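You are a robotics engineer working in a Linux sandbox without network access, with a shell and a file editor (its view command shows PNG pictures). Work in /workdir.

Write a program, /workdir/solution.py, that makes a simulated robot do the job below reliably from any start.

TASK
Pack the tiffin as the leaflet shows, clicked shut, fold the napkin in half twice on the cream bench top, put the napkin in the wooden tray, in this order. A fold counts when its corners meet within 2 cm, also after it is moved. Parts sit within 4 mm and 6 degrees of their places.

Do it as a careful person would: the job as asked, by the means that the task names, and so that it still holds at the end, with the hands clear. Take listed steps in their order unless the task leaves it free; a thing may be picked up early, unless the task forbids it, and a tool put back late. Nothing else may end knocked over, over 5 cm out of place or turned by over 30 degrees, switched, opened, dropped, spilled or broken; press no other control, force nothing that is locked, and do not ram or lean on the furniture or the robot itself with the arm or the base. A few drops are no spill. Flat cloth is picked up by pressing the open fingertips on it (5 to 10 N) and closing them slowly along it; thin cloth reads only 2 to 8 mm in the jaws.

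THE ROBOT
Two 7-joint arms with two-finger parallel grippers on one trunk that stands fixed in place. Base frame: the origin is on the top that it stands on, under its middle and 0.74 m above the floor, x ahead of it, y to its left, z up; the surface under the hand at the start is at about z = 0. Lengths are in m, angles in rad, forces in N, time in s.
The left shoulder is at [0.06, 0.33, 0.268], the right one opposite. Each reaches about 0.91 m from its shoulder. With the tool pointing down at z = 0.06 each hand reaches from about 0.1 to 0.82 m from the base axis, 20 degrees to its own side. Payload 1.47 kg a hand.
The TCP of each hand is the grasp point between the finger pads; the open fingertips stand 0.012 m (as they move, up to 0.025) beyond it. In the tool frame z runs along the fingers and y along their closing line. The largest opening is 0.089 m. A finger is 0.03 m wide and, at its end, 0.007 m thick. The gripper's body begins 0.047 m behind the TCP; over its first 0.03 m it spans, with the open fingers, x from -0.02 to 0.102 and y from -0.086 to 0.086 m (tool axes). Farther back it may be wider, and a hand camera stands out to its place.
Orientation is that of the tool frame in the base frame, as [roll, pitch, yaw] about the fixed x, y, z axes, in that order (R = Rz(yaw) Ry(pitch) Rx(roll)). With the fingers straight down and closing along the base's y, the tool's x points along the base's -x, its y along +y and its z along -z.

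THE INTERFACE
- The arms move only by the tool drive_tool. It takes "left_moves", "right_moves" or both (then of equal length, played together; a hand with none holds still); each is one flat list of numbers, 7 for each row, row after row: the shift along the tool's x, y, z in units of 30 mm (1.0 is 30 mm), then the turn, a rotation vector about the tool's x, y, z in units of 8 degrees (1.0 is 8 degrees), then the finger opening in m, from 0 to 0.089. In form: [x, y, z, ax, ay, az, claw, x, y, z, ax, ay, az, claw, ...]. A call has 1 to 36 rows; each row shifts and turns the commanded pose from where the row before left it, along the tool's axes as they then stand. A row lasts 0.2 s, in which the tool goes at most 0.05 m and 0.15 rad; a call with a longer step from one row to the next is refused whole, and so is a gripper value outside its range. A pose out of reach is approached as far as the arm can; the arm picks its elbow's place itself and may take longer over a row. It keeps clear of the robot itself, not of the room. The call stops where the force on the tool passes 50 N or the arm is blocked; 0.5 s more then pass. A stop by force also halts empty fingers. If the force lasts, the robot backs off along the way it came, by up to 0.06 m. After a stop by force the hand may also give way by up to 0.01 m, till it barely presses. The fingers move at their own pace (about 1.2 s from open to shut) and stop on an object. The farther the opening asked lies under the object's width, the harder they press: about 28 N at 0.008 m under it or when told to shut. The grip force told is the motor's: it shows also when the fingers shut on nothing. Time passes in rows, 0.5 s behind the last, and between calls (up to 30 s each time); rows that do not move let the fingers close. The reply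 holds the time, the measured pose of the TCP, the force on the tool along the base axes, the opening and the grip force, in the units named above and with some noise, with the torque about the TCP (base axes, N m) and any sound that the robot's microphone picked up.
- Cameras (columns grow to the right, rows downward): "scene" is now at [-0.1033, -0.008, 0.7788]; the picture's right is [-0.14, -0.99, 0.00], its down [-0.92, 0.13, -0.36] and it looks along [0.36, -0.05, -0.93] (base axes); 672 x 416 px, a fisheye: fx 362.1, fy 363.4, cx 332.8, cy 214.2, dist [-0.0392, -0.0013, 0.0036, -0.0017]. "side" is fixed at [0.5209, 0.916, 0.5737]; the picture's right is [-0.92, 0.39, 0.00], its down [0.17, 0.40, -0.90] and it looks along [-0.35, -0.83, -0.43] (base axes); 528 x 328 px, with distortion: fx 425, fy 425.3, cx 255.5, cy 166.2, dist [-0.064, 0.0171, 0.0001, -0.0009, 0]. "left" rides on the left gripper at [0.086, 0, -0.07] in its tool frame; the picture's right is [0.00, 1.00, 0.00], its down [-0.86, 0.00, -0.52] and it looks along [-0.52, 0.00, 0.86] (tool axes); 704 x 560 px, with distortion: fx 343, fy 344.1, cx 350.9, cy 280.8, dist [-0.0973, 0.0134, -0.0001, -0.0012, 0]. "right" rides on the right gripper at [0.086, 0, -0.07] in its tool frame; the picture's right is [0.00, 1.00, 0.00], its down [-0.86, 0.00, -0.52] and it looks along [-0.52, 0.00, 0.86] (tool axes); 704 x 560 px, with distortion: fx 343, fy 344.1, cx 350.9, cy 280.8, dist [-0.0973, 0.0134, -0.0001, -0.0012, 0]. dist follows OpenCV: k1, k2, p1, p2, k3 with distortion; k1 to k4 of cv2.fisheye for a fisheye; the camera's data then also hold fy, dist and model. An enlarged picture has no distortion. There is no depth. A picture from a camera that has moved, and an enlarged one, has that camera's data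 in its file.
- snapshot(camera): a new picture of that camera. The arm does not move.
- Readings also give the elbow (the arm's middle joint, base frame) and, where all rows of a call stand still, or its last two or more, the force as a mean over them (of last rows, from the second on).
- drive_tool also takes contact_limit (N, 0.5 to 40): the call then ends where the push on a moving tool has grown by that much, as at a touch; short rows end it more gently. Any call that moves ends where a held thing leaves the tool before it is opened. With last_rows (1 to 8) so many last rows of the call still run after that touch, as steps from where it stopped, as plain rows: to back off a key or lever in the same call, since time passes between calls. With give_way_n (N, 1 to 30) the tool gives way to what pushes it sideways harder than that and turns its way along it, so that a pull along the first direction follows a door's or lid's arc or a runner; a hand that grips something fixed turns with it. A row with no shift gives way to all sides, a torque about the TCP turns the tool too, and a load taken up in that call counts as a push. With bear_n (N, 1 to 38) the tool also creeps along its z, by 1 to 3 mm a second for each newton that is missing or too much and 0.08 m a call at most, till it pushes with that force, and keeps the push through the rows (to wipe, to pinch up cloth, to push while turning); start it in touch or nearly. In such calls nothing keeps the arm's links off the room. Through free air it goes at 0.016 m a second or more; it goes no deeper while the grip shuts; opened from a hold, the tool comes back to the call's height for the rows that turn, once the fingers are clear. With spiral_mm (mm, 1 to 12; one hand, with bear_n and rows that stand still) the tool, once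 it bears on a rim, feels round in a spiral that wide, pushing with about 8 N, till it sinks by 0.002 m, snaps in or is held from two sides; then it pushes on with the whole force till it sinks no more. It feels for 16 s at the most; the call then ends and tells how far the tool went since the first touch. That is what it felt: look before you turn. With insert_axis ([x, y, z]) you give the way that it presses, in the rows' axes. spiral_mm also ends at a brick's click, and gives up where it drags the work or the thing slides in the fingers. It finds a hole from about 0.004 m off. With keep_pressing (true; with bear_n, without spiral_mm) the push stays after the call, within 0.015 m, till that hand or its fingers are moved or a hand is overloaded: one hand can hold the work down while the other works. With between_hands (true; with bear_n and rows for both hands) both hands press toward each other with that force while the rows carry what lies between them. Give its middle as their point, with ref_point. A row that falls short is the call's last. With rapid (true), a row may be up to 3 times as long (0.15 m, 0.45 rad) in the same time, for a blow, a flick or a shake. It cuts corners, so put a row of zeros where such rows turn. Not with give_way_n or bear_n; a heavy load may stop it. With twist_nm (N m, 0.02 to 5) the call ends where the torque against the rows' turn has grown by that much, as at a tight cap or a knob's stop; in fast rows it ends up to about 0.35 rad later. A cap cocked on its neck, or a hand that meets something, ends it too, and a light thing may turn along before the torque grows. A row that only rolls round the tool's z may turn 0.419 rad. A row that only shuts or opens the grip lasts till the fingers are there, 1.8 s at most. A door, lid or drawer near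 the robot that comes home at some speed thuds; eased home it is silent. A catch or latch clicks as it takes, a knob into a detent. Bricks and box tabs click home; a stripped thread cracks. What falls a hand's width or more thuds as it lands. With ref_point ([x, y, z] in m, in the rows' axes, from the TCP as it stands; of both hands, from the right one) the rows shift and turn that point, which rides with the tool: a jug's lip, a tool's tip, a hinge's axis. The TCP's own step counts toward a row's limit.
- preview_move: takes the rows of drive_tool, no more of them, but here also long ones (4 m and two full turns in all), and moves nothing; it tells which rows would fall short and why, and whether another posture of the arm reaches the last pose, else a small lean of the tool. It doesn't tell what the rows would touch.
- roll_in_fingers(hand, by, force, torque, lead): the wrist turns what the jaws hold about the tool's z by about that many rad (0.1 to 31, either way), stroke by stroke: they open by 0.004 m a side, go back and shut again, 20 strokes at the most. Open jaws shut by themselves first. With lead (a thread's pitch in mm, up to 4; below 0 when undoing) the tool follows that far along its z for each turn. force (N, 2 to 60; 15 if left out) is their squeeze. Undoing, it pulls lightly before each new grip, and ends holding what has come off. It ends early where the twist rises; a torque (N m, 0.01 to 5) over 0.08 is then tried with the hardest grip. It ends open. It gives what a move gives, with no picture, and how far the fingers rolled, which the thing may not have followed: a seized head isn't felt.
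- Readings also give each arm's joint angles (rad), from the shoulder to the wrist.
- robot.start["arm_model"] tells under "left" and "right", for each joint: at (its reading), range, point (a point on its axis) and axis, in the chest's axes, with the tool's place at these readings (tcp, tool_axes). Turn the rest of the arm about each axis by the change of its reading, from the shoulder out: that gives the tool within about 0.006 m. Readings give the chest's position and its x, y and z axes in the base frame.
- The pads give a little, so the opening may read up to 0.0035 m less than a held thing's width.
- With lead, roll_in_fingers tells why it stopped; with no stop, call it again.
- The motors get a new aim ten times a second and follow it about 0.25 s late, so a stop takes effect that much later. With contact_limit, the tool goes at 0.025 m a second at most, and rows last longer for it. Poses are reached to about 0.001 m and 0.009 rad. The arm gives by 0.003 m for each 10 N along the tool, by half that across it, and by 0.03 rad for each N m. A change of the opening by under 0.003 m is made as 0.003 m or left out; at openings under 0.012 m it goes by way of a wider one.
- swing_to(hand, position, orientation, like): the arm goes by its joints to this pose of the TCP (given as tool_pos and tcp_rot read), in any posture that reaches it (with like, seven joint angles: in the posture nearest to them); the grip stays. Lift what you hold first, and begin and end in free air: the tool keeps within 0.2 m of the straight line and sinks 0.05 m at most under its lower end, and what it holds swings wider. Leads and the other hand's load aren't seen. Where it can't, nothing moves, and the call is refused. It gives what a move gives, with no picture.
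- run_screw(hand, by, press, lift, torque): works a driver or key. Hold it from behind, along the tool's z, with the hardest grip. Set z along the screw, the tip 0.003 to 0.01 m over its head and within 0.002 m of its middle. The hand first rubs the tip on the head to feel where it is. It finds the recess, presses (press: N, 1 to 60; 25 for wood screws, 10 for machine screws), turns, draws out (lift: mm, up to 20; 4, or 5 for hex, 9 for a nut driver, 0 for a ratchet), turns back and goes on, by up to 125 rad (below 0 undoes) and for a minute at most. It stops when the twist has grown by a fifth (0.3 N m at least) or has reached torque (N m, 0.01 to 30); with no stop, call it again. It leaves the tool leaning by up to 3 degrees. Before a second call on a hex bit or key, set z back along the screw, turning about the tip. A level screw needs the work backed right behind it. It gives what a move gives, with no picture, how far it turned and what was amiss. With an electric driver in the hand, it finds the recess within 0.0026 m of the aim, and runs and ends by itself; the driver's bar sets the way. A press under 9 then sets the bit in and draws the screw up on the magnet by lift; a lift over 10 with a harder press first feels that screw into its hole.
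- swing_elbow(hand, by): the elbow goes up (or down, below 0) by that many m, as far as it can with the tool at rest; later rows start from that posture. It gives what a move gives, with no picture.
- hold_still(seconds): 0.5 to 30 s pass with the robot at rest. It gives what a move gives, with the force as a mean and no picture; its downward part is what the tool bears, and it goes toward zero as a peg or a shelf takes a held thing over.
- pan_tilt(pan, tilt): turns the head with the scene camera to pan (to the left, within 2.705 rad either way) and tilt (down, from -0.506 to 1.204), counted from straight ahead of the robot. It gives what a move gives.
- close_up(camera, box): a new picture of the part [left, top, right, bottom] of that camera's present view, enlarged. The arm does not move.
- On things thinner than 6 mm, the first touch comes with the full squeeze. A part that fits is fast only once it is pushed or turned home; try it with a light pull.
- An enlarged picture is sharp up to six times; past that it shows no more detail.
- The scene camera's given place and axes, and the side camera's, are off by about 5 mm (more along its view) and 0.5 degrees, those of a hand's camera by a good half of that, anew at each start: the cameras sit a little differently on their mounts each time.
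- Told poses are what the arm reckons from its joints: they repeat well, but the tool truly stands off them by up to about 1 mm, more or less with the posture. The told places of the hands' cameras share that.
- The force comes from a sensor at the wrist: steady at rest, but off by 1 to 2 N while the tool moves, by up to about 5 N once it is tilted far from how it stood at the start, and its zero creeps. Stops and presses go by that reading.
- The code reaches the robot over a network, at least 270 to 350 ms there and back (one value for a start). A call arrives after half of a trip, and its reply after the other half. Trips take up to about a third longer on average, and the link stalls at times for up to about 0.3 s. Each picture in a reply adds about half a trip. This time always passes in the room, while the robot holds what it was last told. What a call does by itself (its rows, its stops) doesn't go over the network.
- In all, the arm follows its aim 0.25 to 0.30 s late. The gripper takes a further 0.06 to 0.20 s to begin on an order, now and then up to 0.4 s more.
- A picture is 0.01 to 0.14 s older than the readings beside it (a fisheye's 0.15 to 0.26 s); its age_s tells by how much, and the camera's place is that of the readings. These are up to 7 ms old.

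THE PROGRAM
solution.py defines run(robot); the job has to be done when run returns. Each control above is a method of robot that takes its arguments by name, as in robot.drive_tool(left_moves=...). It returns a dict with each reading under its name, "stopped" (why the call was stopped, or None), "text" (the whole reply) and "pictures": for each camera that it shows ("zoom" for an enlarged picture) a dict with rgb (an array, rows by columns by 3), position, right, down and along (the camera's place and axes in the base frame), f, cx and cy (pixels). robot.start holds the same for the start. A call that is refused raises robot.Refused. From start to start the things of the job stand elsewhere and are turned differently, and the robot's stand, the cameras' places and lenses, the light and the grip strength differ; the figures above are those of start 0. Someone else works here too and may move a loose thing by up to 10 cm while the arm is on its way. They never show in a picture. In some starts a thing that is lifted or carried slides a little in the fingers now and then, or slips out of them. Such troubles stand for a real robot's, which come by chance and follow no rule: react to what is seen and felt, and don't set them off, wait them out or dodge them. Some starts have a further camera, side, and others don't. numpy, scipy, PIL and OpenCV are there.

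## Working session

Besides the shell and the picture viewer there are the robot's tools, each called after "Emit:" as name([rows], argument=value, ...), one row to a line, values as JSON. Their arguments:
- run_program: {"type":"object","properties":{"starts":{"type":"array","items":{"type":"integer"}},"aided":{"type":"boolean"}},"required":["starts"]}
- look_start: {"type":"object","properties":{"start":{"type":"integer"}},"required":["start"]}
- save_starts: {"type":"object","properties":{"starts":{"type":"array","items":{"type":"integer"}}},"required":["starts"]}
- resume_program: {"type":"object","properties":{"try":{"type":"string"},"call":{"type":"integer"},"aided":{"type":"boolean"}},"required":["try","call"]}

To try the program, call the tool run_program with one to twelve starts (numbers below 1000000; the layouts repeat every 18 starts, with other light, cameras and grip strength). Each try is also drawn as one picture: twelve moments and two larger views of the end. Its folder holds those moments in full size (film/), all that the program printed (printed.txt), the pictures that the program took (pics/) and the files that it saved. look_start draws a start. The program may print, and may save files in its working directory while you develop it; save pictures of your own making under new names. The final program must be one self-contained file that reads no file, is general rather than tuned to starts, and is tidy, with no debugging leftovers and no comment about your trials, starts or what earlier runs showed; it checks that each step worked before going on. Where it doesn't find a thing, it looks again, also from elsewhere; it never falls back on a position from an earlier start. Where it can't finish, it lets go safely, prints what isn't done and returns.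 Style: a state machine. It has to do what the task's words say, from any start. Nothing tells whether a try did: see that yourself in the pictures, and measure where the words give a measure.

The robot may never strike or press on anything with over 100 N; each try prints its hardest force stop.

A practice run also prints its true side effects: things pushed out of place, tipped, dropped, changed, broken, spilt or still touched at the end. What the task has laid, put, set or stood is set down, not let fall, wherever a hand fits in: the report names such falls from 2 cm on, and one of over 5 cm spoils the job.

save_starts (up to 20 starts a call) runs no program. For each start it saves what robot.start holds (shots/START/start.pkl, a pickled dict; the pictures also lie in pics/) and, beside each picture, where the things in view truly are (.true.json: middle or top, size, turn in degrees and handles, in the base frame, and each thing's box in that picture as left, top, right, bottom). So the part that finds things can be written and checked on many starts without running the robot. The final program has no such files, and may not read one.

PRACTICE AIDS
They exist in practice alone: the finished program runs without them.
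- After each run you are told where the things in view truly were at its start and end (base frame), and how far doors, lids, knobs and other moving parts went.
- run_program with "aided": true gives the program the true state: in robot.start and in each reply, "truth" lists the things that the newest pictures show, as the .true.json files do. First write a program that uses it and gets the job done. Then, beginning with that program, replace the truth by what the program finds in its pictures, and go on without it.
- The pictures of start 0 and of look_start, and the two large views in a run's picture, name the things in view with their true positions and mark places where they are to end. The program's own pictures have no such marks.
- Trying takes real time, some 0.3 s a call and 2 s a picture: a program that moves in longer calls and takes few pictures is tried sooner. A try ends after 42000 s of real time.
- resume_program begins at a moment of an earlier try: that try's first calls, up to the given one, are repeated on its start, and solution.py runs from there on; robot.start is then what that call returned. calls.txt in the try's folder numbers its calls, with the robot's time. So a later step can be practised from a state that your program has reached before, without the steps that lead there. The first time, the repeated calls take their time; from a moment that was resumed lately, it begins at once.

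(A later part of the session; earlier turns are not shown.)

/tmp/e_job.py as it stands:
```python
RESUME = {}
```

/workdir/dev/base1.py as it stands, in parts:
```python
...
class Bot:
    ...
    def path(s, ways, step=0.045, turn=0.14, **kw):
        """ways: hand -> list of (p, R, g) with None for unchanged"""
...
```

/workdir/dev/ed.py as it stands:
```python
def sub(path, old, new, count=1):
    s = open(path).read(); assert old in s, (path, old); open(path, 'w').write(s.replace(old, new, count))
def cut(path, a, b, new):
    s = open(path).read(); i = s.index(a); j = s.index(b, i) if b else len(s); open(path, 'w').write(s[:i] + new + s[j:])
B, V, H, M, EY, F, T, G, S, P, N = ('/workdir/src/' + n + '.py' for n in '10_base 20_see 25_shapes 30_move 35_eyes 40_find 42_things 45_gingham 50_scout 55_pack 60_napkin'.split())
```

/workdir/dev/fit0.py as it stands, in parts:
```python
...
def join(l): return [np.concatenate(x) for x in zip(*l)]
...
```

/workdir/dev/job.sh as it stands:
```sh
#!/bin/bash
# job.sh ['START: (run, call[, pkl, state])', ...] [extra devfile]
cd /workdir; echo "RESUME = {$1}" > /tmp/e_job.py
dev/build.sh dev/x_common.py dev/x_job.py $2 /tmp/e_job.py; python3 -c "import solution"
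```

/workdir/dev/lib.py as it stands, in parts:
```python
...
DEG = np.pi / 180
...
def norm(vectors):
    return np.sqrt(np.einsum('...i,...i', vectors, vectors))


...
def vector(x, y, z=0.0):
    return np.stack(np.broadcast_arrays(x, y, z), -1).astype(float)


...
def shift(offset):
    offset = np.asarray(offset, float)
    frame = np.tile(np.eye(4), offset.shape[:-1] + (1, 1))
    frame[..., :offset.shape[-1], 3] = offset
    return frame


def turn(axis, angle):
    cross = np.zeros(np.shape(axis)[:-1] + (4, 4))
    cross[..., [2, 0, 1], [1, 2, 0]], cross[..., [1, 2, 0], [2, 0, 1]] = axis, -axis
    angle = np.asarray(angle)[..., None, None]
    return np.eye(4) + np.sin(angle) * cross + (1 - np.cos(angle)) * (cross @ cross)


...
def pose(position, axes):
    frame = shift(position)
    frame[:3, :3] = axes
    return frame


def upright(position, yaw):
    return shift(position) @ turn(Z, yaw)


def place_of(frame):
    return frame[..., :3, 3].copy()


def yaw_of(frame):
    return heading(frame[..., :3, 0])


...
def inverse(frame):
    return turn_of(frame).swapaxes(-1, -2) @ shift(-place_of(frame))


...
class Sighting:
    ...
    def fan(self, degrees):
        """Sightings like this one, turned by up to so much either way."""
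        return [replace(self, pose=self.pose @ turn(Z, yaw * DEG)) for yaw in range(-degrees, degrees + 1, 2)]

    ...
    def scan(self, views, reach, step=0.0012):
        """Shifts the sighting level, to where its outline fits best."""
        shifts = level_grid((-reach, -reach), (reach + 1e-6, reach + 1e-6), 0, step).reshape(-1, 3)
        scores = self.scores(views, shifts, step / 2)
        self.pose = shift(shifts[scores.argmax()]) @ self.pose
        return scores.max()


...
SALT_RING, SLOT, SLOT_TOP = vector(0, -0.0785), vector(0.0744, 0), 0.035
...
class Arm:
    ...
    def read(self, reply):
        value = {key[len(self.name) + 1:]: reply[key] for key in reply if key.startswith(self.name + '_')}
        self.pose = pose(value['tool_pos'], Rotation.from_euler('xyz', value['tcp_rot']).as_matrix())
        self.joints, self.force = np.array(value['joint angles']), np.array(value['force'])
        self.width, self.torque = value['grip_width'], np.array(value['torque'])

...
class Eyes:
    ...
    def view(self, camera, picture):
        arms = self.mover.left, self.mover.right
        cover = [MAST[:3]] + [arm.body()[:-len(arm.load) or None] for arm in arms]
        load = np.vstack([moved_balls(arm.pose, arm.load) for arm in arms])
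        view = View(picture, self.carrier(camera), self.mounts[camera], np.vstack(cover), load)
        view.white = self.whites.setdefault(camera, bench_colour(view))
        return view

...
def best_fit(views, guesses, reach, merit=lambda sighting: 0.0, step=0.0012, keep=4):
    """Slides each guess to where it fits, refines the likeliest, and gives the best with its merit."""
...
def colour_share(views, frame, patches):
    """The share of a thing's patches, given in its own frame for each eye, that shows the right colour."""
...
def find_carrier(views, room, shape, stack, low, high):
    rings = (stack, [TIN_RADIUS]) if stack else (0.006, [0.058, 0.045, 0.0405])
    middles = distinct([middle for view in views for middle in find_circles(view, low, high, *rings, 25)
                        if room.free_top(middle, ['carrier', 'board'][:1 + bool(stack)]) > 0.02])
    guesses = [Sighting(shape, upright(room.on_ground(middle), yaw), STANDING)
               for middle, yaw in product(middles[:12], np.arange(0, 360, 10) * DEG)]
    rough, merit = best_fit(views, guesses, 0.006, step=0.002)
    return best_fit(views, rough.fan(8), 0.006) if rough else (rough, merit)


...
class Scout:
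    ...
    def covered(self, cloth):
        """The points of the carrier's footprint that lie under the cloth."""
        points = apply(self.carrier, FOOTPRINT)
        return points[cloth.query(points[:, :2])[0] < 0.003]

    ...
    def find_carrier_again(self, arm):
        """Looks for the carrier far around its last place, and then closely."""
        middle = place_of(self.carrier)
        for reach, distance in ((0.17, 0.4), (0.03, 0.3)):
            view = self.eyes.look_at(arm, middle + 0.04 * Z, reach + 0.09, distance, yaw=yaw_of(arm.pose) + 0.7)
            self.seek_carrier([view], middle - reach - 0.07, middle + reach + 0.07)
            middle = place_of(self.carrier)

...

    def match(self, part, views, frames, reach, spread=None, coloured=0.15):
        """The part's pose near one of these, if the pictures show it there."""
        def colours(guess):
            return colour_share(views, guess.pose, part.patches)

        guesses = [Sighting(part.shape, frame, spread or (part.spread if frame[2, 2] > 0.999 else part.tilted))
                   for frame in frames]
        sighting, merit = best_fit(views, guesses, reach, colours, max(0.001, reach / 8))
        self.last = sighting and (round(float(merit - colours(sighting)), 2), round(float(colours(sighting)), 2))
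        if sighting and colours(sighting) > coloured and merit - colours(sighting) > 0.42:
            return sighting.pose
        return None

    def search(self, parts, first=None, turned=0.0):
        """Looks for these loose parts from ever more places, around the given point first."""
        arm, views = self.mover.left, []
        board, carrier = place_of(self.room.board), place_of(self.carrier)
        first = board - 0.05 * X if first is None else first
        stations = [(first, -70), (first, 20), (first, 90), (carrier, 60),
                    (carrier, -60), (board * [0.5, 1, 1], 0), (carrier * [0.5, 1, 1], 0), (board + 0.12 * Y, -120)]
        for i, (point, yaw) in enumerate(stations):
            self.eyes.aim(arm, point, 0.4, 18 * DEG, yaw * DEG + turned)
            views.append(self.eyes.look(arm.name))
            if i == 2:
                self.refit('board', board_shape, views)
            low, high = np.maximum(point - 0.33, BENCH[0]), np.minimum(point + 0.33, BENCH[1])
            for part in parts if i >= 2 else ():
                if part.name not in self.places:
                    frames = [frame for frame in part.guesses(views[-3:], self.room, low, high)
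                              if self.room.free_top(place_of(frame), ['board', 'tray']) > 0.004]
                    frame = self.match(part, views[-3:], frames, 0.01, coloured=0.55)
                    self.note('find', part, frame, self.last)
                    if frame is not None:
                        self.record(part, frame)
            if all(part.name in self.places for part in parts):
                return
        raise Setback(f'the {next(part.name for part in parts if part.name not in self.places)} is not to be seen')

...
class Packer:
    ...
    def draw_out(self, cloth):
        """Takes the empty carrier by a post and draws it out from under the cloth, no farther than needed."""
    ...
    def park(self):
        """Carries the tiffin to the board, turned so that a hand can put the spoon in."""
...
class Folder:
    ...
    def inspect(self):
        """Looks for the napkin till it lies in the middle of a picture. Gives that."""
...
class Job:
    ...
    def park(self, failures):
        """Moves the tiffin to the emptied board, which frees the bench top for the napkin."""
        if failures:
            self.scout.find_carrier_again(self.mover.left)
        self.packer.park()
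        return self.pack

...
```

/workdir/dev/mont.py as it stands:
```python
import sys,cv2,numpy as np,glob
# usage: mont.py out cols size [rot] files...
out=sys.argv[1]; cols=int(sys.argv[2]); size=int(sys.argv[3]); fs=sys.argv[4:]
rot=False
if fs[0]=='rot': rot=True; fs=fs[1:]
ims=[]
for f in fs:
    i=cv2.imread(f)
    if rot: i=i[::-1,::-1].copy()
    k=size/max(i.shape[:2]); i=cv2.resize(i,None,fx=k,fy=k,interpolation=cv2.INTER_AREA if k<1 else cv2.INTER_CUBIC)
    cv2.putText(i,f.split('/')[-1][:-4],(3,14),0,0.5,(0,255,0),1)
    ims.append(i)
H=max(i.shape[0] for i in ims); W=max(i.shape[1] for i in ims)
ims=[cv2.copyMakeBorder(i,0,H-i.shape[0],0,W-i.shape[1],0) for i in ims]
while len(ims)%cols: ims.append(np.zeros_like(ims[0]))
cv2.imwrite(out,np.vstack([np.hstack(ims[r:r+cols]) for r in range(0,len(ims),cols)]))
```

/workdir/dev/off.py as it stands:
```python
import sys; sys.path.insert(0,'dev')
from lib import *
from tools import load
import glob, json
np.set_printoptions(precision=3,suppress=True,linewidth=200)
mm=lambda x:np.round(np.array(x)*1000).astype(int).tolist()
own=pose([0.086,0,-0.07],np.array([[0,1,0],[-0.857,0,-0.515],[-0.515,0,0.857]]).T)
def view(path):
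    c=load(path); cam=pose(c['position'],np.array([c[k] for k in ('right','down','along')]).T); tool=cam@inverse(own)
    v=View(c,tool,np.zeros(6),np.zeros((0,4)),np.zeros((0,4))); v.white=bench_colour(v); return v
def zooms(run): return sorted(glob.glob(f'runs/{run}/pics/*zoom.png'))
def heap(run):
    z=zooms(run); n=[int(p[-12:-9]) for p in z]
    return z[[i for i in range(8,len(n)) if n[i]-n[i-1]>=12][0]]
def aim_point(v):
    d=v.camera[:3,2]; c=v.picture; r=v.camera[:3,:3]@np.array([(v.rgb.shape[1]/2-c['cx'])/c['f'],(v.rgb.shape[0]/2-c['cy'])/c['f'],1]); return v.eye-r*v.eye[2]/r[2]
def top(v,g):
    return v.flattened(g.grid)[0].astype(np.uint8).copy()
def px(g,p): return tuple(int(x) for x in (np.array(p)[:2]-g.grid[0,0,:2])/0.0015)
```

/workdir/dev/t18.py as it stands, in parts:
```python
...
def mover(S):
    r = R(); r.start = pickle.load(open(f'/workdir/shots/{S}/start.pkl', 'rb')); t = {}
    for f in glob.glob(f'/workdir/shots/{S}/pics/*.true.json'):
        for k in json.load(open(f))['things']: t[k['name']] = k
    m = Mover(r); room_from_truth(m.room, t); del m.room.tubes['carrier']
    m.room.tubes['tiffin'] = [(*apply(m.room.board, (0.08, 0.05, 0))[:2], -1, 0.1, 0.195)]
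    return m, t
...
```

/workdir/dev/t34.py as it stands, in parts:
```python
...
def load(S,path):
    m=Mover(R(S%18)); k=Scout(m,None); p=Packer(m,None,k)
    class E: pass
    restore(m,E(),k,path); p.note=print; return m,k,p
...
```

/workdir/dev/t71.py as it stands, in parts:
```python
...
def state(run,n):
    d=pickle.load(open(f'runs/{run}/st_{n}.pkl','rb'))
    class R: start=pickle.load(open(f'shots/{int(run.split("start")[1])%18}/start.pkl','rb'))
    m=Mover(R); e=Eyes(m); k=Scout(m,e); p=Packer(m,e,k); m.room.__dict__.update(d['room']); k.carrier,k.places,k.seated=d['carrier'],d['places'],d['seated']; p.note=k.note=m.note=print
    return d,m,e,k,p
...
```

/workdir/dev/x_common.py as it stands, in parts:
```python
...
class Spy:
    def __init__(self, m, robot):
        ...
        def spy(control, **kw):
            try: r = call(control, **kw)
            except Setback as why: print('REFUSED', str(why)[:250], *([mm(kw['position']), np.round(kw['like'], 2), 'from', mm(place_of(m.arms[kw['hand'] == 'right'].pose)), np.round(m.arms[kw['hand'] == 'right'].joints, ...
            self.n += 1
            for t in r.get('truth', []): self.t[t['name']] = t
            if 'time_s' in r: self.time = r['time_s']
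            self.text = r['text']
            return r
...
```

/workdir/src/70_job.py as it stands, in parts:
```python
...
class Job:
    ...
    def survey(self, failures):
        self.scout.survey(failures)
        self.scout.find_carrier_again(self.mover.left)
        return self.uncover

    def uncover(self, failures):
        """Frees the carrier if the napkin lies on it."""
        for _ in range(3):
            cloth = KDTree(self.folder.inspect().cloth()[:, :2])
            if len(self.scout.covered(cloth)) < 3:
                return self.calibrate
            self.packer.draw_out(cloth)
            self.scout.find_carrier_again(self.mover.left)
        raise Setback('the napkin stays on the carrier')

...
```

View /workdir/runs/126_start67/film.png

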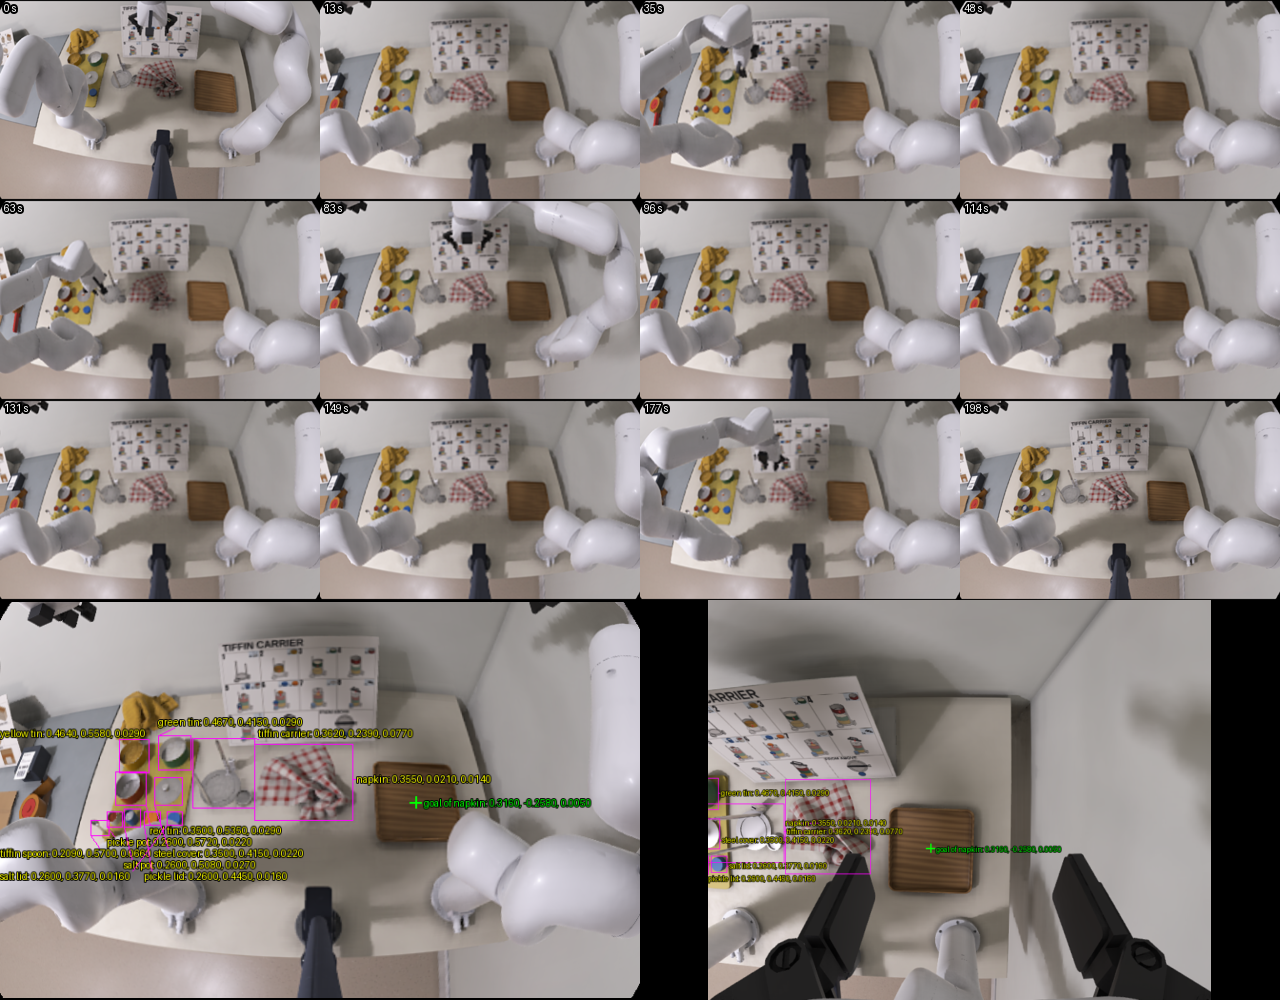

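```bash
cd /workdir; echo 63; grep -n "PACKED handle" runs/126_start63/log.txt; awk '/PACKED handle/{f=1} f' runs/126_start63/log.txt | cut -c1-170 | head -40; echo; echo 64; grep -n "pickle lid\|SETBACK" runs/126_start64/log.txt | cut -c1-150 | head -24; echo; echo 68;  awk '/PACKED red tin/{f=1} f' runs/126_start68/log.txt | cut -c1-170 | head -70
```

```text
63
204:666 PACKED handle
666 PACKED handle
666 STATE park call 364
666 site [424, 516, 7] 178
666 plan left -27 [ 0.3 -0.5  0.   2.5  0.   1.2 -0.2]
671 confirm carrier [-2, 0, -3] (0.94, 1.0)
673 confirm carrier [-2, 0, -3] (0.9, 0.88)
680 grip 0.0095 [0.2 0.6 0.9] [2.2 2.5 0.2]
681 carry True True
681 skim 172 [0, 0, 0, 0, 0, 0, 0, 0, 0, 0, 0, 0, 0, 0, 0, 0]
686 held [-2.5 -4.4  3.2] [-0.7 -0.9  0. ] 0.4
689 down [2, 5, 22]
693 STATE pack call 379
693 plan left -92 [-1.8  0.6  0.6  1.8  0.   1.8 -2.7]
698 confirm spoon [1, -1, 1] (0.71, 1.0)
700 confirm spoon [1, 0, 1] (0.72, 1.0)
706 grip 0.0025 [-1.2 -0.3  0.2] [-2.5  0.   0.6]
709 carry False True
711 check ([10, 20], -177.8) 0.08
713 carrier 0.25
713 SETBACK pack the carrier is not to be seen
729 STATE pack call 399
729 plan left -89 [-1.8  0.8  0.6  1.6  0.   1.9 -2.7]
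732 confirm spoon [-1, 0, 0] (0.67, 1.0)
734 confirm spoon [-1, -1, 0] (0.66, 1.0)
741 grip 0.0025 [ 2.2 -0.6 -0.2] [6.1 0.1 0.5]
743 carry False True
745 SETBACK pack it slipped out of the fingers
751 STATE pack call 413
754 carrier 0.24
754 SETBACK pack the carrier is not to be seen
754 STATE pack call 415
759 carrier 0.32
764 carrier 0.19
764 SETBACK pack the carrier is not to be seen
764 STATE pack call 419
769 carrier 0.27
769 SETBACK pack the carrier is not to be seen
769 STATE pack call 421
774 carrier 0.26
774 SETBACK pack the carrier is not to be seen

64
20:129 find pickle lid [0, 2, -1] (0.85, 1.0)
123:426 confirm pickle lid [0, 2, -1] (0.97, 0.87)
124:428 confirm pickle lid None (0.97, 0.07)
125:428 SETBACK pack the pickle lid is no longer where it was
128:446 find pickle lid [0, 2, -1] (0.84, 1.0)
130:458 confirm pickle lid [0, 2, -1] (0.97, 0.93)
131:460 confirm pickle lid None (0.98, 0.13)
132:460 SETBACK pack the pickle lid is no longer where it was
135:478 find pickle lid [0, 2, -1] (0.85, 1.0)
137:490 confirm pickle lid [-1, 2, -1] (0.97, 0.87)
138:492 confirm pickle lid None (0.96, 0.13)
139:492 SETBACK pack the pickle lid is no longer where it was
142:509 find pickle lid [0, 2, -1] (0.84, 1.0)
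144:521 confirm pickle lid [0, 2, -1] (0.97, 0.93)
145:523 confirm pickle lid None (0.96, 0.13)
146:523 SETBACK pack the pickle lid is no longer where it was
149:541 find pickle lid [0, 2, -1] (0.86, 1.0)
151:553 confirm pickle lid [0, 2, -1] (0.97, 0.87)
152:555 confirm pickle lid None (0.97, 0.13)
153:555 SETBACK pack the pickle lid is no longer where it was
156:573 find pickle lid [0, 2, -1] (0.84, 1.0)
158:584 confirm pickle lid [-1, 2, -1] (0.96, 0.87)
159:587 confirm pickle lid None (0.97, 0.07)
160:587 SETBACK pack the pickle lid is no longer where it was

68
316 PACKED red tin
316 STATE pack call 132
316 plan left 0 [-0.7 -0.6  0.   2.9  0.   0.9 -0.7]
324 confirm salt pot [1, 1, 0] (0.95, 1.0)
326 confirm salt pot [1, 1, 0] (0.91, 1.0)
333 grip 0.0359 [ 0.2 -0.2  0.8] [ 0.3 -0.4 -0.2]
334 carry True True
334 skim 45 [0, 0, 0, 10, 10, 10, 10, 10, 10, 30, 40, 60, 90, 90, 90, 80, 103, 133, 133]
342 check ([-1, 1], -179.7) 0.55
342 held [ 0.2  0.5 -0.3] [ 0.2 -0.5  0. ] 0.93
352 hover [-1.1 -1.5 14.2]
356 touch [ 0.2 -0.6 -3.1] [-0.2  0.  -1. ] 
362 check ([0, 3], 177.8) 0.49
362 seat salt pot [2, 0, 4] (0.61, 1.0) ([-1, 4, 0], 0) true [-1, 157, 14] 0
362 SETBACK pack the salt pot does not sit in its place
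369 STATE pack call 159
369 plan left -8 [ 0.3 -0.2  0.   2.5 -0.   0.8  0.2]
373 confirm salt pot [2, 0, 4] (0.64, 1.0)
375 confirm salt pot [3, 0, 4] (0.58, 0.97)
382 grip 0.0351 [-0.2  0.1  0.6] [ 0.  -0.2 -0.5]
383 carry True True
383 skim 45 [133, 133]
387 check ([-1, 2], -179.7) 0.59
387 held [ 0.2  1.2 -1.2] [-0.1  0.7  0. ] 0.62
397 hover [-0.7  1.1 13.9]
402 touch [-0.3 -0.3 -1.3] [ 0.2 -0.1 -0.3] 
408 check ([0, 2], 178.6) 0.45
408 seat salt pot [2, 1, 4] (0.65, 1.0) ([-1, 3, 0], 0) true [0, 156, 14] 0
408 PACKED salt pot
408 STATE pack call 182
408 plan left 30 [-0.9 -0.4  0.   2.7  0.   0.8 -0.4]
415 confirm pickle pot [1, 1, -1] (0.9, 1.0)
417 confirm pickle pot [1, 1, -1] (0.94, 1.0)
423 grip 0.0343 [0.4 0.2 0.1] [ 0.   0.  -0.3]
424 carry True True
424 skim 45 [0, 0, 0, 0, 0, 0, 0, 10, 10, 10, 10, 20, 50, 80, 110, 120, 120, 120, 133, 133]
431 check ([-1, 1], -179.7) 0.53
431 held [-0.1  0.2 -0.5] [ 0.1 -1.   0. ] 0.71
435 held [-0.6 -0.5 -0.6] [ 0.1 -0.8 -0. ] 0.78
435 confirm red tin [1, 1, 0] (0.74, 1.0) [-0.1 -0.8 -4. ]
439 hover [ 0.4  0.1 14.7]
442 touch [ 1.7 -0.1 -1.1] [-0.4  0.4 -0.6] 
448 check ([-1, 1], -179.9) 0.57
448 seat pickle pot [1, 1, -1] (0.98, 1.0) ([2, 0, -1], 0) true [-1, 2, 13] 0
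448 PACKED pickle pot
448 STATE pack call 207
448 plan left 30 [-0.3 -0.5 -0.   2.8  0.1  1.1  0.2]
458 confirm salt lid [1, 2, -1] (0.95, 1.0)
460 confirm salt lid [1, 2, -1] (0.91, 1.0)
467 grip 0.0413 [0.1 1.2 1.9] [-3.   2.9  5.8]
468 carry True True
468 skim 45 [0, 0, 20, 50, 80, 110, 120, 120, 130, 130, 130, 120, 133, 133]
474 check ([-1, 1], -179.9) 0.58
474 held [-1.2  0.5 -0.9] [ 0.5 -0.1 -0. ] 0.96
479 held [ 0.1  0.4 -0.2] [-0.2 -0.1 -0. ] 0.92
479 confirm salt pot None (0.42, 0.97) None
482 hover [-0.5  0.1 14.7]
484 touch [-0.   0.   3.9] [-0.1  0.1 -1. ] 
486 borne {} [ 1.4 -0.8  3.5] [-0.6 -0.1  5.7] 
491 borne {'spiral_mm': 3} [ 1.6 -2.1 -3.9] [0.  0.3 0.4] 
493 centred [-0.  -0.4  1.3]
504 top [ 0.1 -0.7 -2.4]
505 push 6 [-0.2 -0.8  2.9] [-0.3  1.1  0. ] 
506 push 13 [0.  1.4 7.5] [ 0.5  0.6 -1.3] 
507 push 20 [-0.4  0.6 13.5] [-0.4  0.6 -1.7] heard: snap
512 check ([-1, 1], 179.9) 0.56
512 seat salt lid [5, 4, 5] (0.64, 1.0) ([4, 2, 0], 0) true [-2, 156, 2] 0
512 SETBACK pack the salt lid does not sit in its place
519 STATE pack call 248
521 carrier 0.52
```

```bash
cd /workdir; sed -n 364,392p runs/126_start63/calls.txt | cut -c1-130 | awk '{printf "%s | ", $0} END {print ""}'; ls runs/126_start63/pics | grep png | tail -22 | tr '\n' ' '; ls runs/126_start63/film; ls runs/126_start64/pics | grep png | tail -8 | tr '\n' ' '
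```

```text
364 667.6 s close_up | 365 669.3 s swing_to | 366 671.1 s drive_tool | 367 671.4 s close_up | 368 673.0 s drive_tool | 369 673.4 s close_up | 370 674.7 s drive_tool | 371 677.8 s drive_tool | 372 679.7 s drive_tool | 373 681.2 s drive_tool | 374 685.5 s drive_tool | 375 685.8 s close_up | 376 687.1 s drive_tool | 377 688.7 s drive_tool | 378 690.8 s drive_tool | 379 692.7 s drive_tool | 380 696.5 s swing_to | 381 697.8 s drive_tool | 382 698.2 s close_up | 383 699.7 s drive_tool | 384 700.1 s close_up | 385 701.4 s drive_tool | 386 704.6 s drive_tool | 387 706.4 s drive_tool | 388 708.7 s drive_tool | 389 710.6 s drive_tool | 390 711.1 s close_up | 391 712.9 s drive_tool | 392 713.3 s snapshot | 
378_left.png 381_zoom.png 383_zoom.png 391_zoom.png 392_zoom.png 409_zoom.png 410_zoom.png 413_zoom.png 415_zoom.png 421_zoom.png 429_zoom.png 431_zoom.png 437_zoom.png 439_left.png 449_zoom.png 451_zoom.png 463_zoom.png 465_zoom.png 467_zoom.png 469_zoom.png 472_zoom.png 474_zoom.png 00_0s.png
01_30s.png
02_72s.png
03_99s.png
04_152s.png
05_187s.png
06_263s.png
07_332s.png
08_456s.png
09_564s.png
10_735s.png
11_783s.png
344_left.png 350_zoom.png 352_zoom.png 359_left.png 361_left.png 363_left.png 369_zoom.png 371_zoom.png 
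```

```bash
cd /workdir; python3 dev/mont.py v/a.png 4 400 runs/126_start63/pics/{409,410,413,415,421,429,437}_zoom.png runs/126_start63/pics/439_left.png runs/126_start63/film/10_735s.png runs/126_start64/pics/{369,371}_zoom.png
```

```text
(no output)
```

View /workdir/v/a.png

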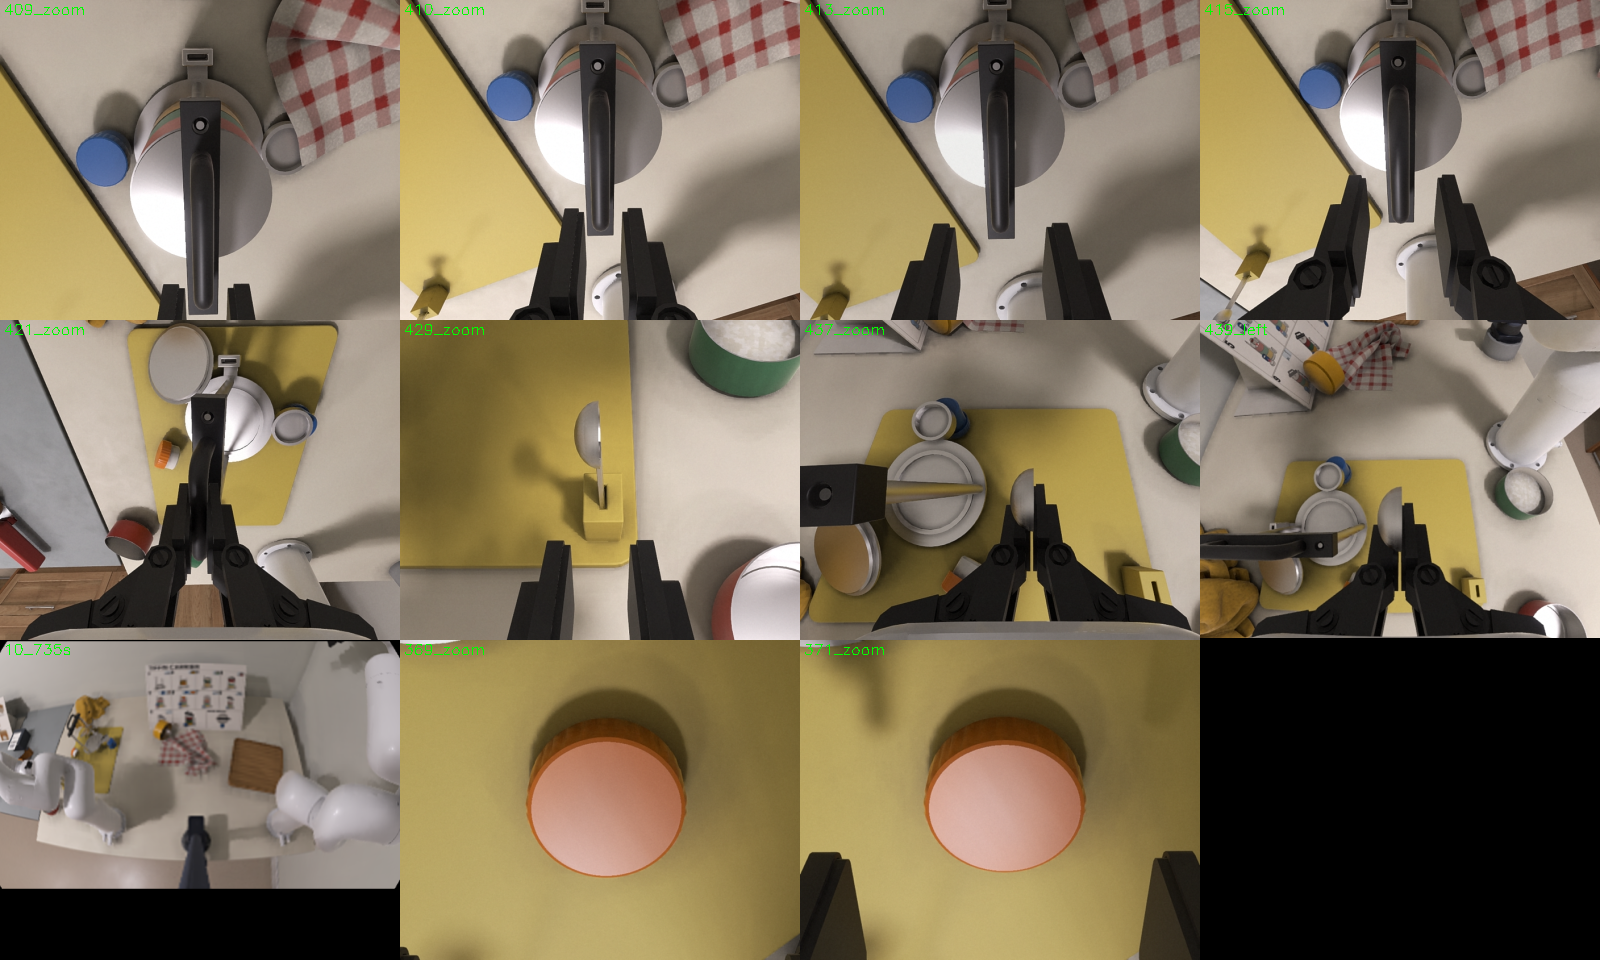

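```bash
cd /workdir
for d in runs/*/; do if grep -q "survey \[" $d/log.txt 2>/dev/null; then echo -n "$(basename $d) "; fi; done; echo; python3 - <<'EOF'
import json
d=json.load(open('/workdir/shots/4/pics/000_scene.true.json')); print([t for t in d['things'] if 'carrier' in t['name']])
EOF
ls runs/096_start7 | head -12; head -8 runs/096_start7/log.txt
```

```text
079_start4 079_start8 080_start1 080_start17 080_start6 080_start8 084_start1 084_start15 084_start17 084_start4 084_start8 085_start15 085_start17 085_start19 085_start26 085_start4 085_start6 096_start0 096_start1 096_start10 096_start17 096_start2 096_start3 096_start6 096_start7 097_start1 097_start10 097_start12 097_start15 097_start17 097_start2 097_start3 097_start4 097_start5 097_start6 097_start7 097_start8 103_start1 103_start10 103_start11 103_start15 103_start17 103_start2 103_start3 103_start4 103_start5 103_start6 103_start7 103_start8 104_start0 104_start1 104_start11 104_start15 104_start17 104_start2 104_start3 104_start4 104_start5 104_start6 104_start7 104_start8 105_start0 105_start1 105_start11 105_start15 105_start17 105_start2 105_start3 105_start4 105_start5 105_start6 105_start7 105_start8 107_start0 107_start1 107_start11 107_start15 107_start17 107_start2 107_start3 107_start4 107_start5 107_start6 107_start7 107_start8 124_start36 124_start38 124_start39 124_start41 124_start42 124_start43 124_start44 124_start46 124_start47 124_start49 124_start51 124_start53 125_start36 125_start38 125_start39 125_start41 125_start42 125_start43 125_start44 125_start46 125_start47 125_start49 125_start51 125_start53 126_start54 126_start57 126_start58 126_start59 126_start61 126_start63 126_start64 126_start66 126_start67 126_start68 126_start69 126_start71 
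[{'name': 'tiffin carrier', 'centre': [0.328, 0.012, 0.077], 'size': [0.138, 0.16, 0.153], 'yaw': 55.0, 'tilt': 0, 'foot_top_z': [0.0, 0.153], 'box': [234, 190, 293, 251]}]
calls.txt
film
film.png
log.txt
pics
printed.txt
solution.py
st_0.pkl
st_114.pkl
st_12.pkl
st_137.pkl
st_162.pkl
0 STATE survey call 0
12 survey [0.4, 0.85, 0.43]
12 carrier 0.34
29 carrier 0.48
33 carrier 0.4
33 STATE uncover call 12
42 covered True
42 site [275, 63] -90 (1, -1)
```

```bash
cd /workdir; PYTHONPATH=dev python3 - <<'EOF'
from ed import *
sub(F, """    rough, merit = best_fit(views, guesses, 0.006, step=0.002)
    return best_fit(views, rough.fan(8), 0.006) if rough else (rough, merit)
""", """    likely = sorted(guesses, key=lambda guess: -guess.scan(views, 0.006, 0.002))[:8]
    return best_fit(views, [turned for guess in likely for turned in guess.fan(4)], 0.004)
""")
EOF
dev/job.sh > /dev/null
cat > dev/t72.py <<'EOF'
import sys; sys.path.insert(0,'dev')
from t71 import *
import os,time,re
def truth(n):
    t=[t for t in json.load(open(f'shots/{n%18}/pics/000_scene.true.json'))['things'] if 'carrier' in t['name']][0]
    return upright([*t['centre'][:2],0],t['yaw']*DEG)@shift([-0.011,0.022,0])
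runs={}
for d in sorted(glob.glob('runs/*/log.txt')):
    if 'survey [' in open(d).read() and int(d[5:8])>=96: runs[int(d.split('start')[1].split('/')[0])]=d.split('/')[1]
for n,run in sorted(runs.items())[int(sys.argv[1])::2]:
    sts=sorted(int(p.split('_')[-1][:-4]) for p in glob.glob(f'runs/{run}/st_*.pkl'))
    if len(sts)<2: continue
    d,m,e,k,p=state(run,sts[1]); T=truth(n); out=[]
    for q,reach in zip(zooms(run),(0.17,0.03)):
        v=view(q); mid=place_of(T)+0.005; t0=time.time()
        s,me=find_carrier([v],m.room,k.outline,0,mid-reach-0.07,mid+reach+0.07)
        err=inverse(T)@s.pose
        fl=best_fit([v],replace(s,pose=s.pose@turn(Z,np.pi)).fan(4),0.004)[1]
        out.append(f'{mm(norm(place_of(err))):3d} {yaw_of(err)/DEG:6.1f} {me:.2f} flip {fl:.2f}' + (' BAD' if norm(place_of(err))>0.012 or abs(yaw_of(err))>0.1 else ''))
    print(run.ljust(12),n%18,' | '.join(out),flush=True)
EOF
time (python3 dev/t72.py 0 > /tmp/a.txt & python3 dev/t72.py 1 > /tmp/b.txt; wait); cat /tmp/a.txt /tmp/b.txt
```

```text
107_start0   0   2    0.5 0.58 flip 0.39 |   2    0.5 0.69 flip 0.50
107_start2   2   3   -0.1 0.64 flip 0.44 |   2   -0.1 0.74 flip 0.53
107_start4   4   1   -0.1 0.57 flip 0.44 |   1    0.7 0.50 flip 0.42
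107_start6   6   3   -0.4 0.67 flip 0.47 |   3   -0.2 0.71 flip 0.53
107_start8   8   3    0.2 0.62 flip 0.44 |   4    0.3 0.73 flip 0.55
107_start11  11   3    0.5 0.49 flip 0.36 |   3    1.3 0.50 flip 0.37
107_start15  15   3   -1.4 0.56 flip 0.39 |   1    0.7 0.56 flip 0.38
125_start36  0   2    0.3 0.61 flip 0.40 |   2    0.3 0.60 flip 0.40
125_start39  3   1   -0.1 0.65 flip 0.45 |   1   -0.2 0.76 flip 0.55
125_start42  6   3   -0.1 0.66 flip 0.46 |   3    0.0 0.61 flip 0.46
125_start44  8   1    0.3 0.55 flip 0.38 |   2    0.5 0.71 flip 0.51
125_start47  11   1    0.3 0.65 flip 0.46 |   1    0.4 0.79 flip 0.59
125_start51  15   3   -0.4 0.62 flip 0.45 |   3   -0.6 0.77 flip 0.54
126_start54  0   2    0.4 0.44 flip 0.29 |   2    0.5 0.39 flip 0.31
126_start58  4   2   -0.1 0.61 flip 0.44 |   4    0.2 0.65 flip 0.49
126_start61  7   5    0.3 0.57 flip 0.39 |   4    0.4 0.59 flip 0.42
126_start64  10   6    0.0 0.48 flip 0.37 |   4   -0.1 0.52 flip 0.41
126_start67  13   2    0.5 0.48 flip 0.38 |   2    0.5 0.64 flip 0.50
126_start69  15   1    0.1 0.68 flip 0.50 |   2   -0.6 0.59 flip 0.38
107_start1   1   3    0.3 0.54 flip 0.40 |   3   -0.5 0.54 flip 0.41
107_start3   3   1   -0.4 0.64 flip 0.45 |   1   -0.4 0.70 flip 0.49
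107_start5   5   3    0.3 0.56 flip 0.36 |   3    0.4 0.44 flip 0.31
107_start7   7   2    0.2 0.53 flip 0.35 |   1    0.3 0.63 flip 0.44
103_start10  10   7   -0.4 0.52 flip 0.39 |   7   -0.3 0.56 flip 0.42
097_start12  12   4    0.2 0.41 flip 0.34 |   3   -1.2 0.33 flip 0.30
107_start17  17   5   -0.4 0.61 flip 0.43 |   4   -0.7 0.61 flip 0.48
125_start38  2   2    0.2 0.64 flip 0.44 |   3   -0.3 0.71 flip 0.52
125_start41  5   1    0.3 0.53 flip 0.38 |   1   -0.5 0.46 flip 0.35
125_start43  7   2   -1.0 0.46 flip 0.30 |   3   -1.2 0.54 flip 0.37
125_start46  10   2   -0.4 0.55 flip 0.40 |   2   -0.3 0.54 flip 0.43
125_start49  13   7    0.9 0.54 flip 0.44 |   6    0.5 0.60 flip 0.47
125_start53  17   4   -0.7 0.62 flip 0.41 |   4   -0.1 0.54 flip 0.37
126_start57  3   1   -0.0 0.59 flip 0.40 |   4   -0.6 0.48 flip 0.38
126_start59  5   2    0.1 0.55 flip 0.39 |   2   -0.6 0.44 flip 0.33
126_start63  9   2    0.7 0.64 flip 0.48 |   1    0.6 0.66 flip 0.49
126_start66  12   3    0.1 0.51 flip 0.43 |   2    0.3 0.51 flip 0.46
126_start68  14   5   -0.1 0.63 flip 0.45 |   3   -0.1 0.66 flip 0.49
126_start71  17   2   -0.6 0.52 flip 0.36 |   2   -1.1 0.55 flip 0.44
real	1m24.668s
user	2m46.945s
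sys	0m0.405s
```

```bash
cd /workdir; python3 dev/mont.py v/a.png 4 400 $(ls runs/097_start12/pics/*zoom.png | head -2) $(ls runs/126_start66/pics/*zoom.png | head -2) $(ls runs/107_start4/pics/*zoom.png | head -2) $(ls runs/126_start54/pics/*zoom.png | head -2); head -30 runs/126_start66/log.txt | cut -c1-120
```

```text
0 STATE survey call 0
12 survey [0.38, 0.92, 0.53]
12 carrier 0.31
30 carrier 0.51
34 carrier 0.51
34 STATE uncover call 12
43 draw left [9, 30, 0] 45 16
50 check ([-2, 1], -0.2) 0.52
57 grip 0.01
65 carrier 0.57
69 carrier 0.57
78 draw left [-7, 20, 0] 30 17
87 check ([-2, 2], -0.4) 0.57
93 grip 0.01
101 carrier 0.63
106 carrier 0.58
114 draw left [-6, 10, 0] 15 17
123 check ([-2, 1], -0.7) 0.58
129 grip 0.01
136 carrier 0.61
140 carrier 0.57
140 SETBACK uncover the napkin stays on the carrier
140 STATE uncover call 60
149 STATE calibrate call 63
163 mount [2, -1] [2, -1, -4, 2, 2, -3] [0.73, 0.79, 0.78]
184 mount [-3, 4] [-4, 4, 1, -1, 3, 3] [0.65, 0.72, 0.64]
184 STATE find_parts call 77
190 find spoon [0, 1, 1] (0.76, 1.0)
200 refit board [-1, 0, -2] 0.77
200 find handle [-1, 1, -1] (0.69, 1.0)
```

View /workdir/v/a.png

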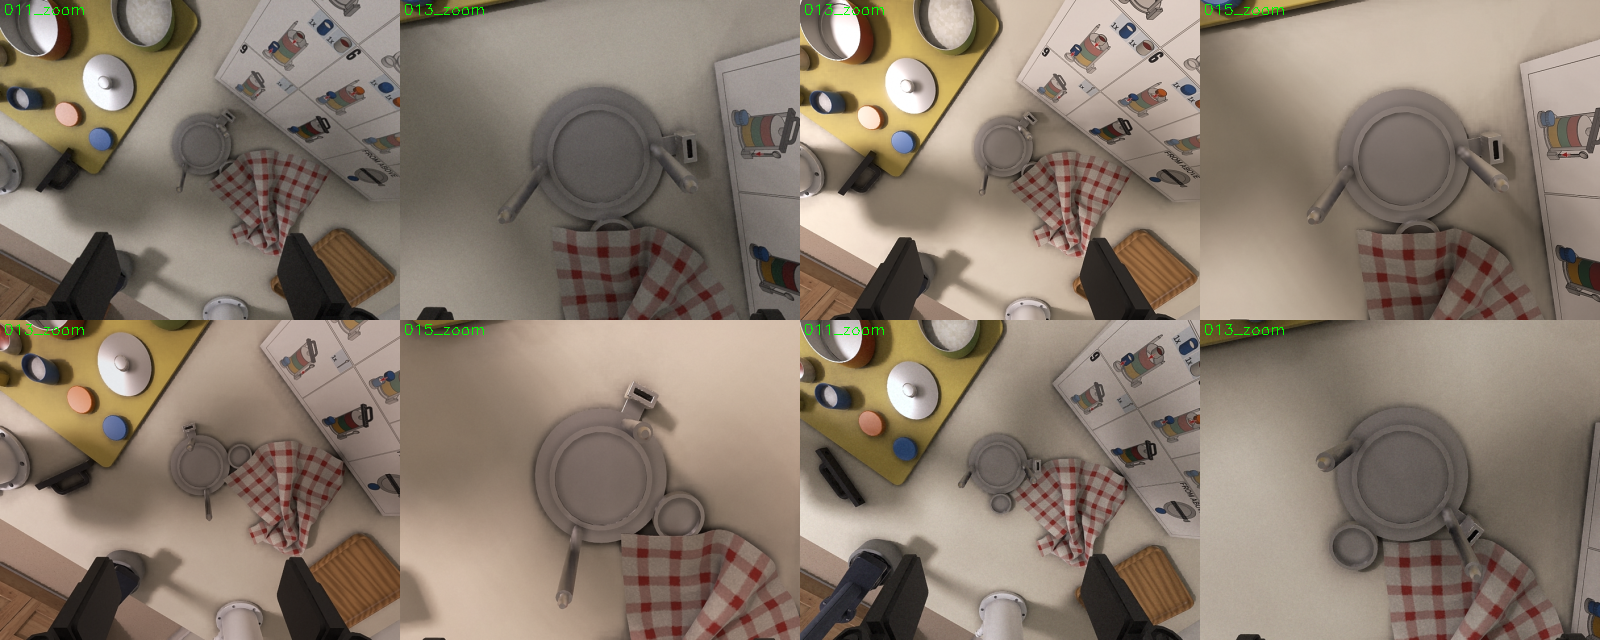

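```bash
cd /workdir; PYTHONPATH=dev python3 - <<'EOF'
from ed import *
sub(F, """    return best_fit(views, [turned for guess in likely for turned in guess.fan(4)], 0.004)
""", """    mouth = [(SLOT + vector(0, np.linspace(-0.004, 0.004, 5), SLOT_TOP), 'black')]
    return best_fit(views, [turned for guess in likely for turned in guess.fan(4)], 0.004,
                    lambda guess: 0.1 * colour_share(views, guess.pose, lambda eye: mouth), keep=6)
""")
sub(S, """        if sighting and colours(sighting) > coloured and merit - colours(sighting) > 0.42:
            return sighting.pose
        return None
""", """        if not sighting:
            return None
        coloured, outlined = colours(sighting), merit - colours(sighting)
        shown = outlined > 0.42 and coloured > (0.15 if expected else 0.55) or expected and outlined > 0.8
        return sighting.pose if shown else None
""")
sub(S, "spread=None, coloured=0.15):", "spread=None, expected=True):")
sub(S, '''if the pictures show it there."""
        def colours''', '''if the pictures show it there. Glare may hide its colour."""
        def colours''')
sub(S, "0.01, coloured=0.55)", "0.01, expected=False)")
sub('src/70_job.py', '''lies on it."""
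        for _ in range(3):
            cloth = KDTree(self.folder.inspect().cloth()[:, :2])
            if len(self.scout.covered(cloth)) < 3:
                return self.calibrate
            self.packer.draw_out(cloth)
            self.scout.find_carrier_again(self.mover.left)
''', '''lies on it."""
        for _ in range(5):
            self.scout.find_carrier_again(self.mover.left)
            cloth = KDTree(self.folder.inspect().cloth()[:, :2])
            if len(self.scout.covered(cloth)) < 3:
                return self.calibrate
            self.packer.draw_out(cloth)
''')
sub('src/70_job.py', '''        self.scout.survey(failures)
        self.scout.find_carrier_again(self.mover.left)
''', '''        self.scout.survey(failures)
''')
sub('dev/x_common.py', "            self.n += 1\n", "            self.n += 1\n            if r.get('stopped') and 'spiral_mm' not in kw and ('contact_limit' not in kw or max(norm(a.force) for a in m.arms) > 15): print('STOPPED', self.n, control, r['stopped'][:120], [(mm(place_of(a.pose)), np.round(a.force).tolist()) for a in m.arms], file=open('log.txt', 'a'))\n")
sub('dev/t72.py', "fl=best_fit([v],replace(s,pose=s.pose@turn(Z,np.pi)).fan(4),0.004)[1]", "mouth=[(SLOT + vector(0, np.linspace(-0.004, 0.004, 5), SLOT_TOP), 'black')]; fl=best_fit([v],replace(s,pose=s.pose@turn(Z,np.pi)).fan(4),0.004,lambda guess: 0.1 * colour_share([v], guess.pose, lambda eye: mouth))[1]")
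sub('dev/t72.py', "flip {fl:.2f}", "margin {me-fl:.2f}")
EOF
dev/job.sh > /dev/null; (python3 dev/t72.py 0 > /tmp/a.txt & python3 dev/t72.py 1 > /tmp/b.txt; wait); cat /tmp/a.txt /tmp/b.txt | awk '{print $NF, $0}' | sort -n | head -8;  grep -c BAD /tmp/a.txt /tmp/b.txt; python3 dev/t71.py | grep -v "^\[0\.\|^ 0\.\|^0[0-9][0-9] "
```

```text
0.11 125_start41  5   1    0.3 0.63 margin 0.25 |   1   -0.5 0.46 margin 0.11
0.11 126_start59  5   2    0.2 0.65 margin 0.26 |   2   -0.6 0.44 margin 0.11
0.11 126_start71  17   2   -0.6 0.62 margin 0.27 |   2   -1.1 0.55 margin 0.11
0.13 107_start4   4   1   -0.1 0.67 margin 0.17 |   1    0.4 0.58 margin 0.13
0.13 107_start5   5   3    0.3 0.64 margin 0.27 |   3    0.4 0.44 margin 0.13
0.14 097_start12  12   4    0.2 0.51 margin 0.17 |   3   -1.2 0.43 margin 0.14
0.14 107_start17  17   5   -0.4 0.71 margin 0.28 |   4   -0.7 0.61 margin 0.14
0.15 126_start66  12   3    0.1 0.61 margin 0.18 |   2    0.3 0.61 margin 0.15
/tmp/a.txt:0
/tmp/b.txt:0
126_start58 [307, 13, 0] 102.23174641926936
[305, 13, 0] 54.92636929992072 0.7119478789727154
[306, 13, 0] 55.20894334828489 0.7467139882043788
126_start67 [402, 173, 0] -105.46902060606476
[360, 266, 0] -25.09524152275596 0.6581981685535816
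[359, 265, 0] -24.9868578557567 0.7565129201663834
```

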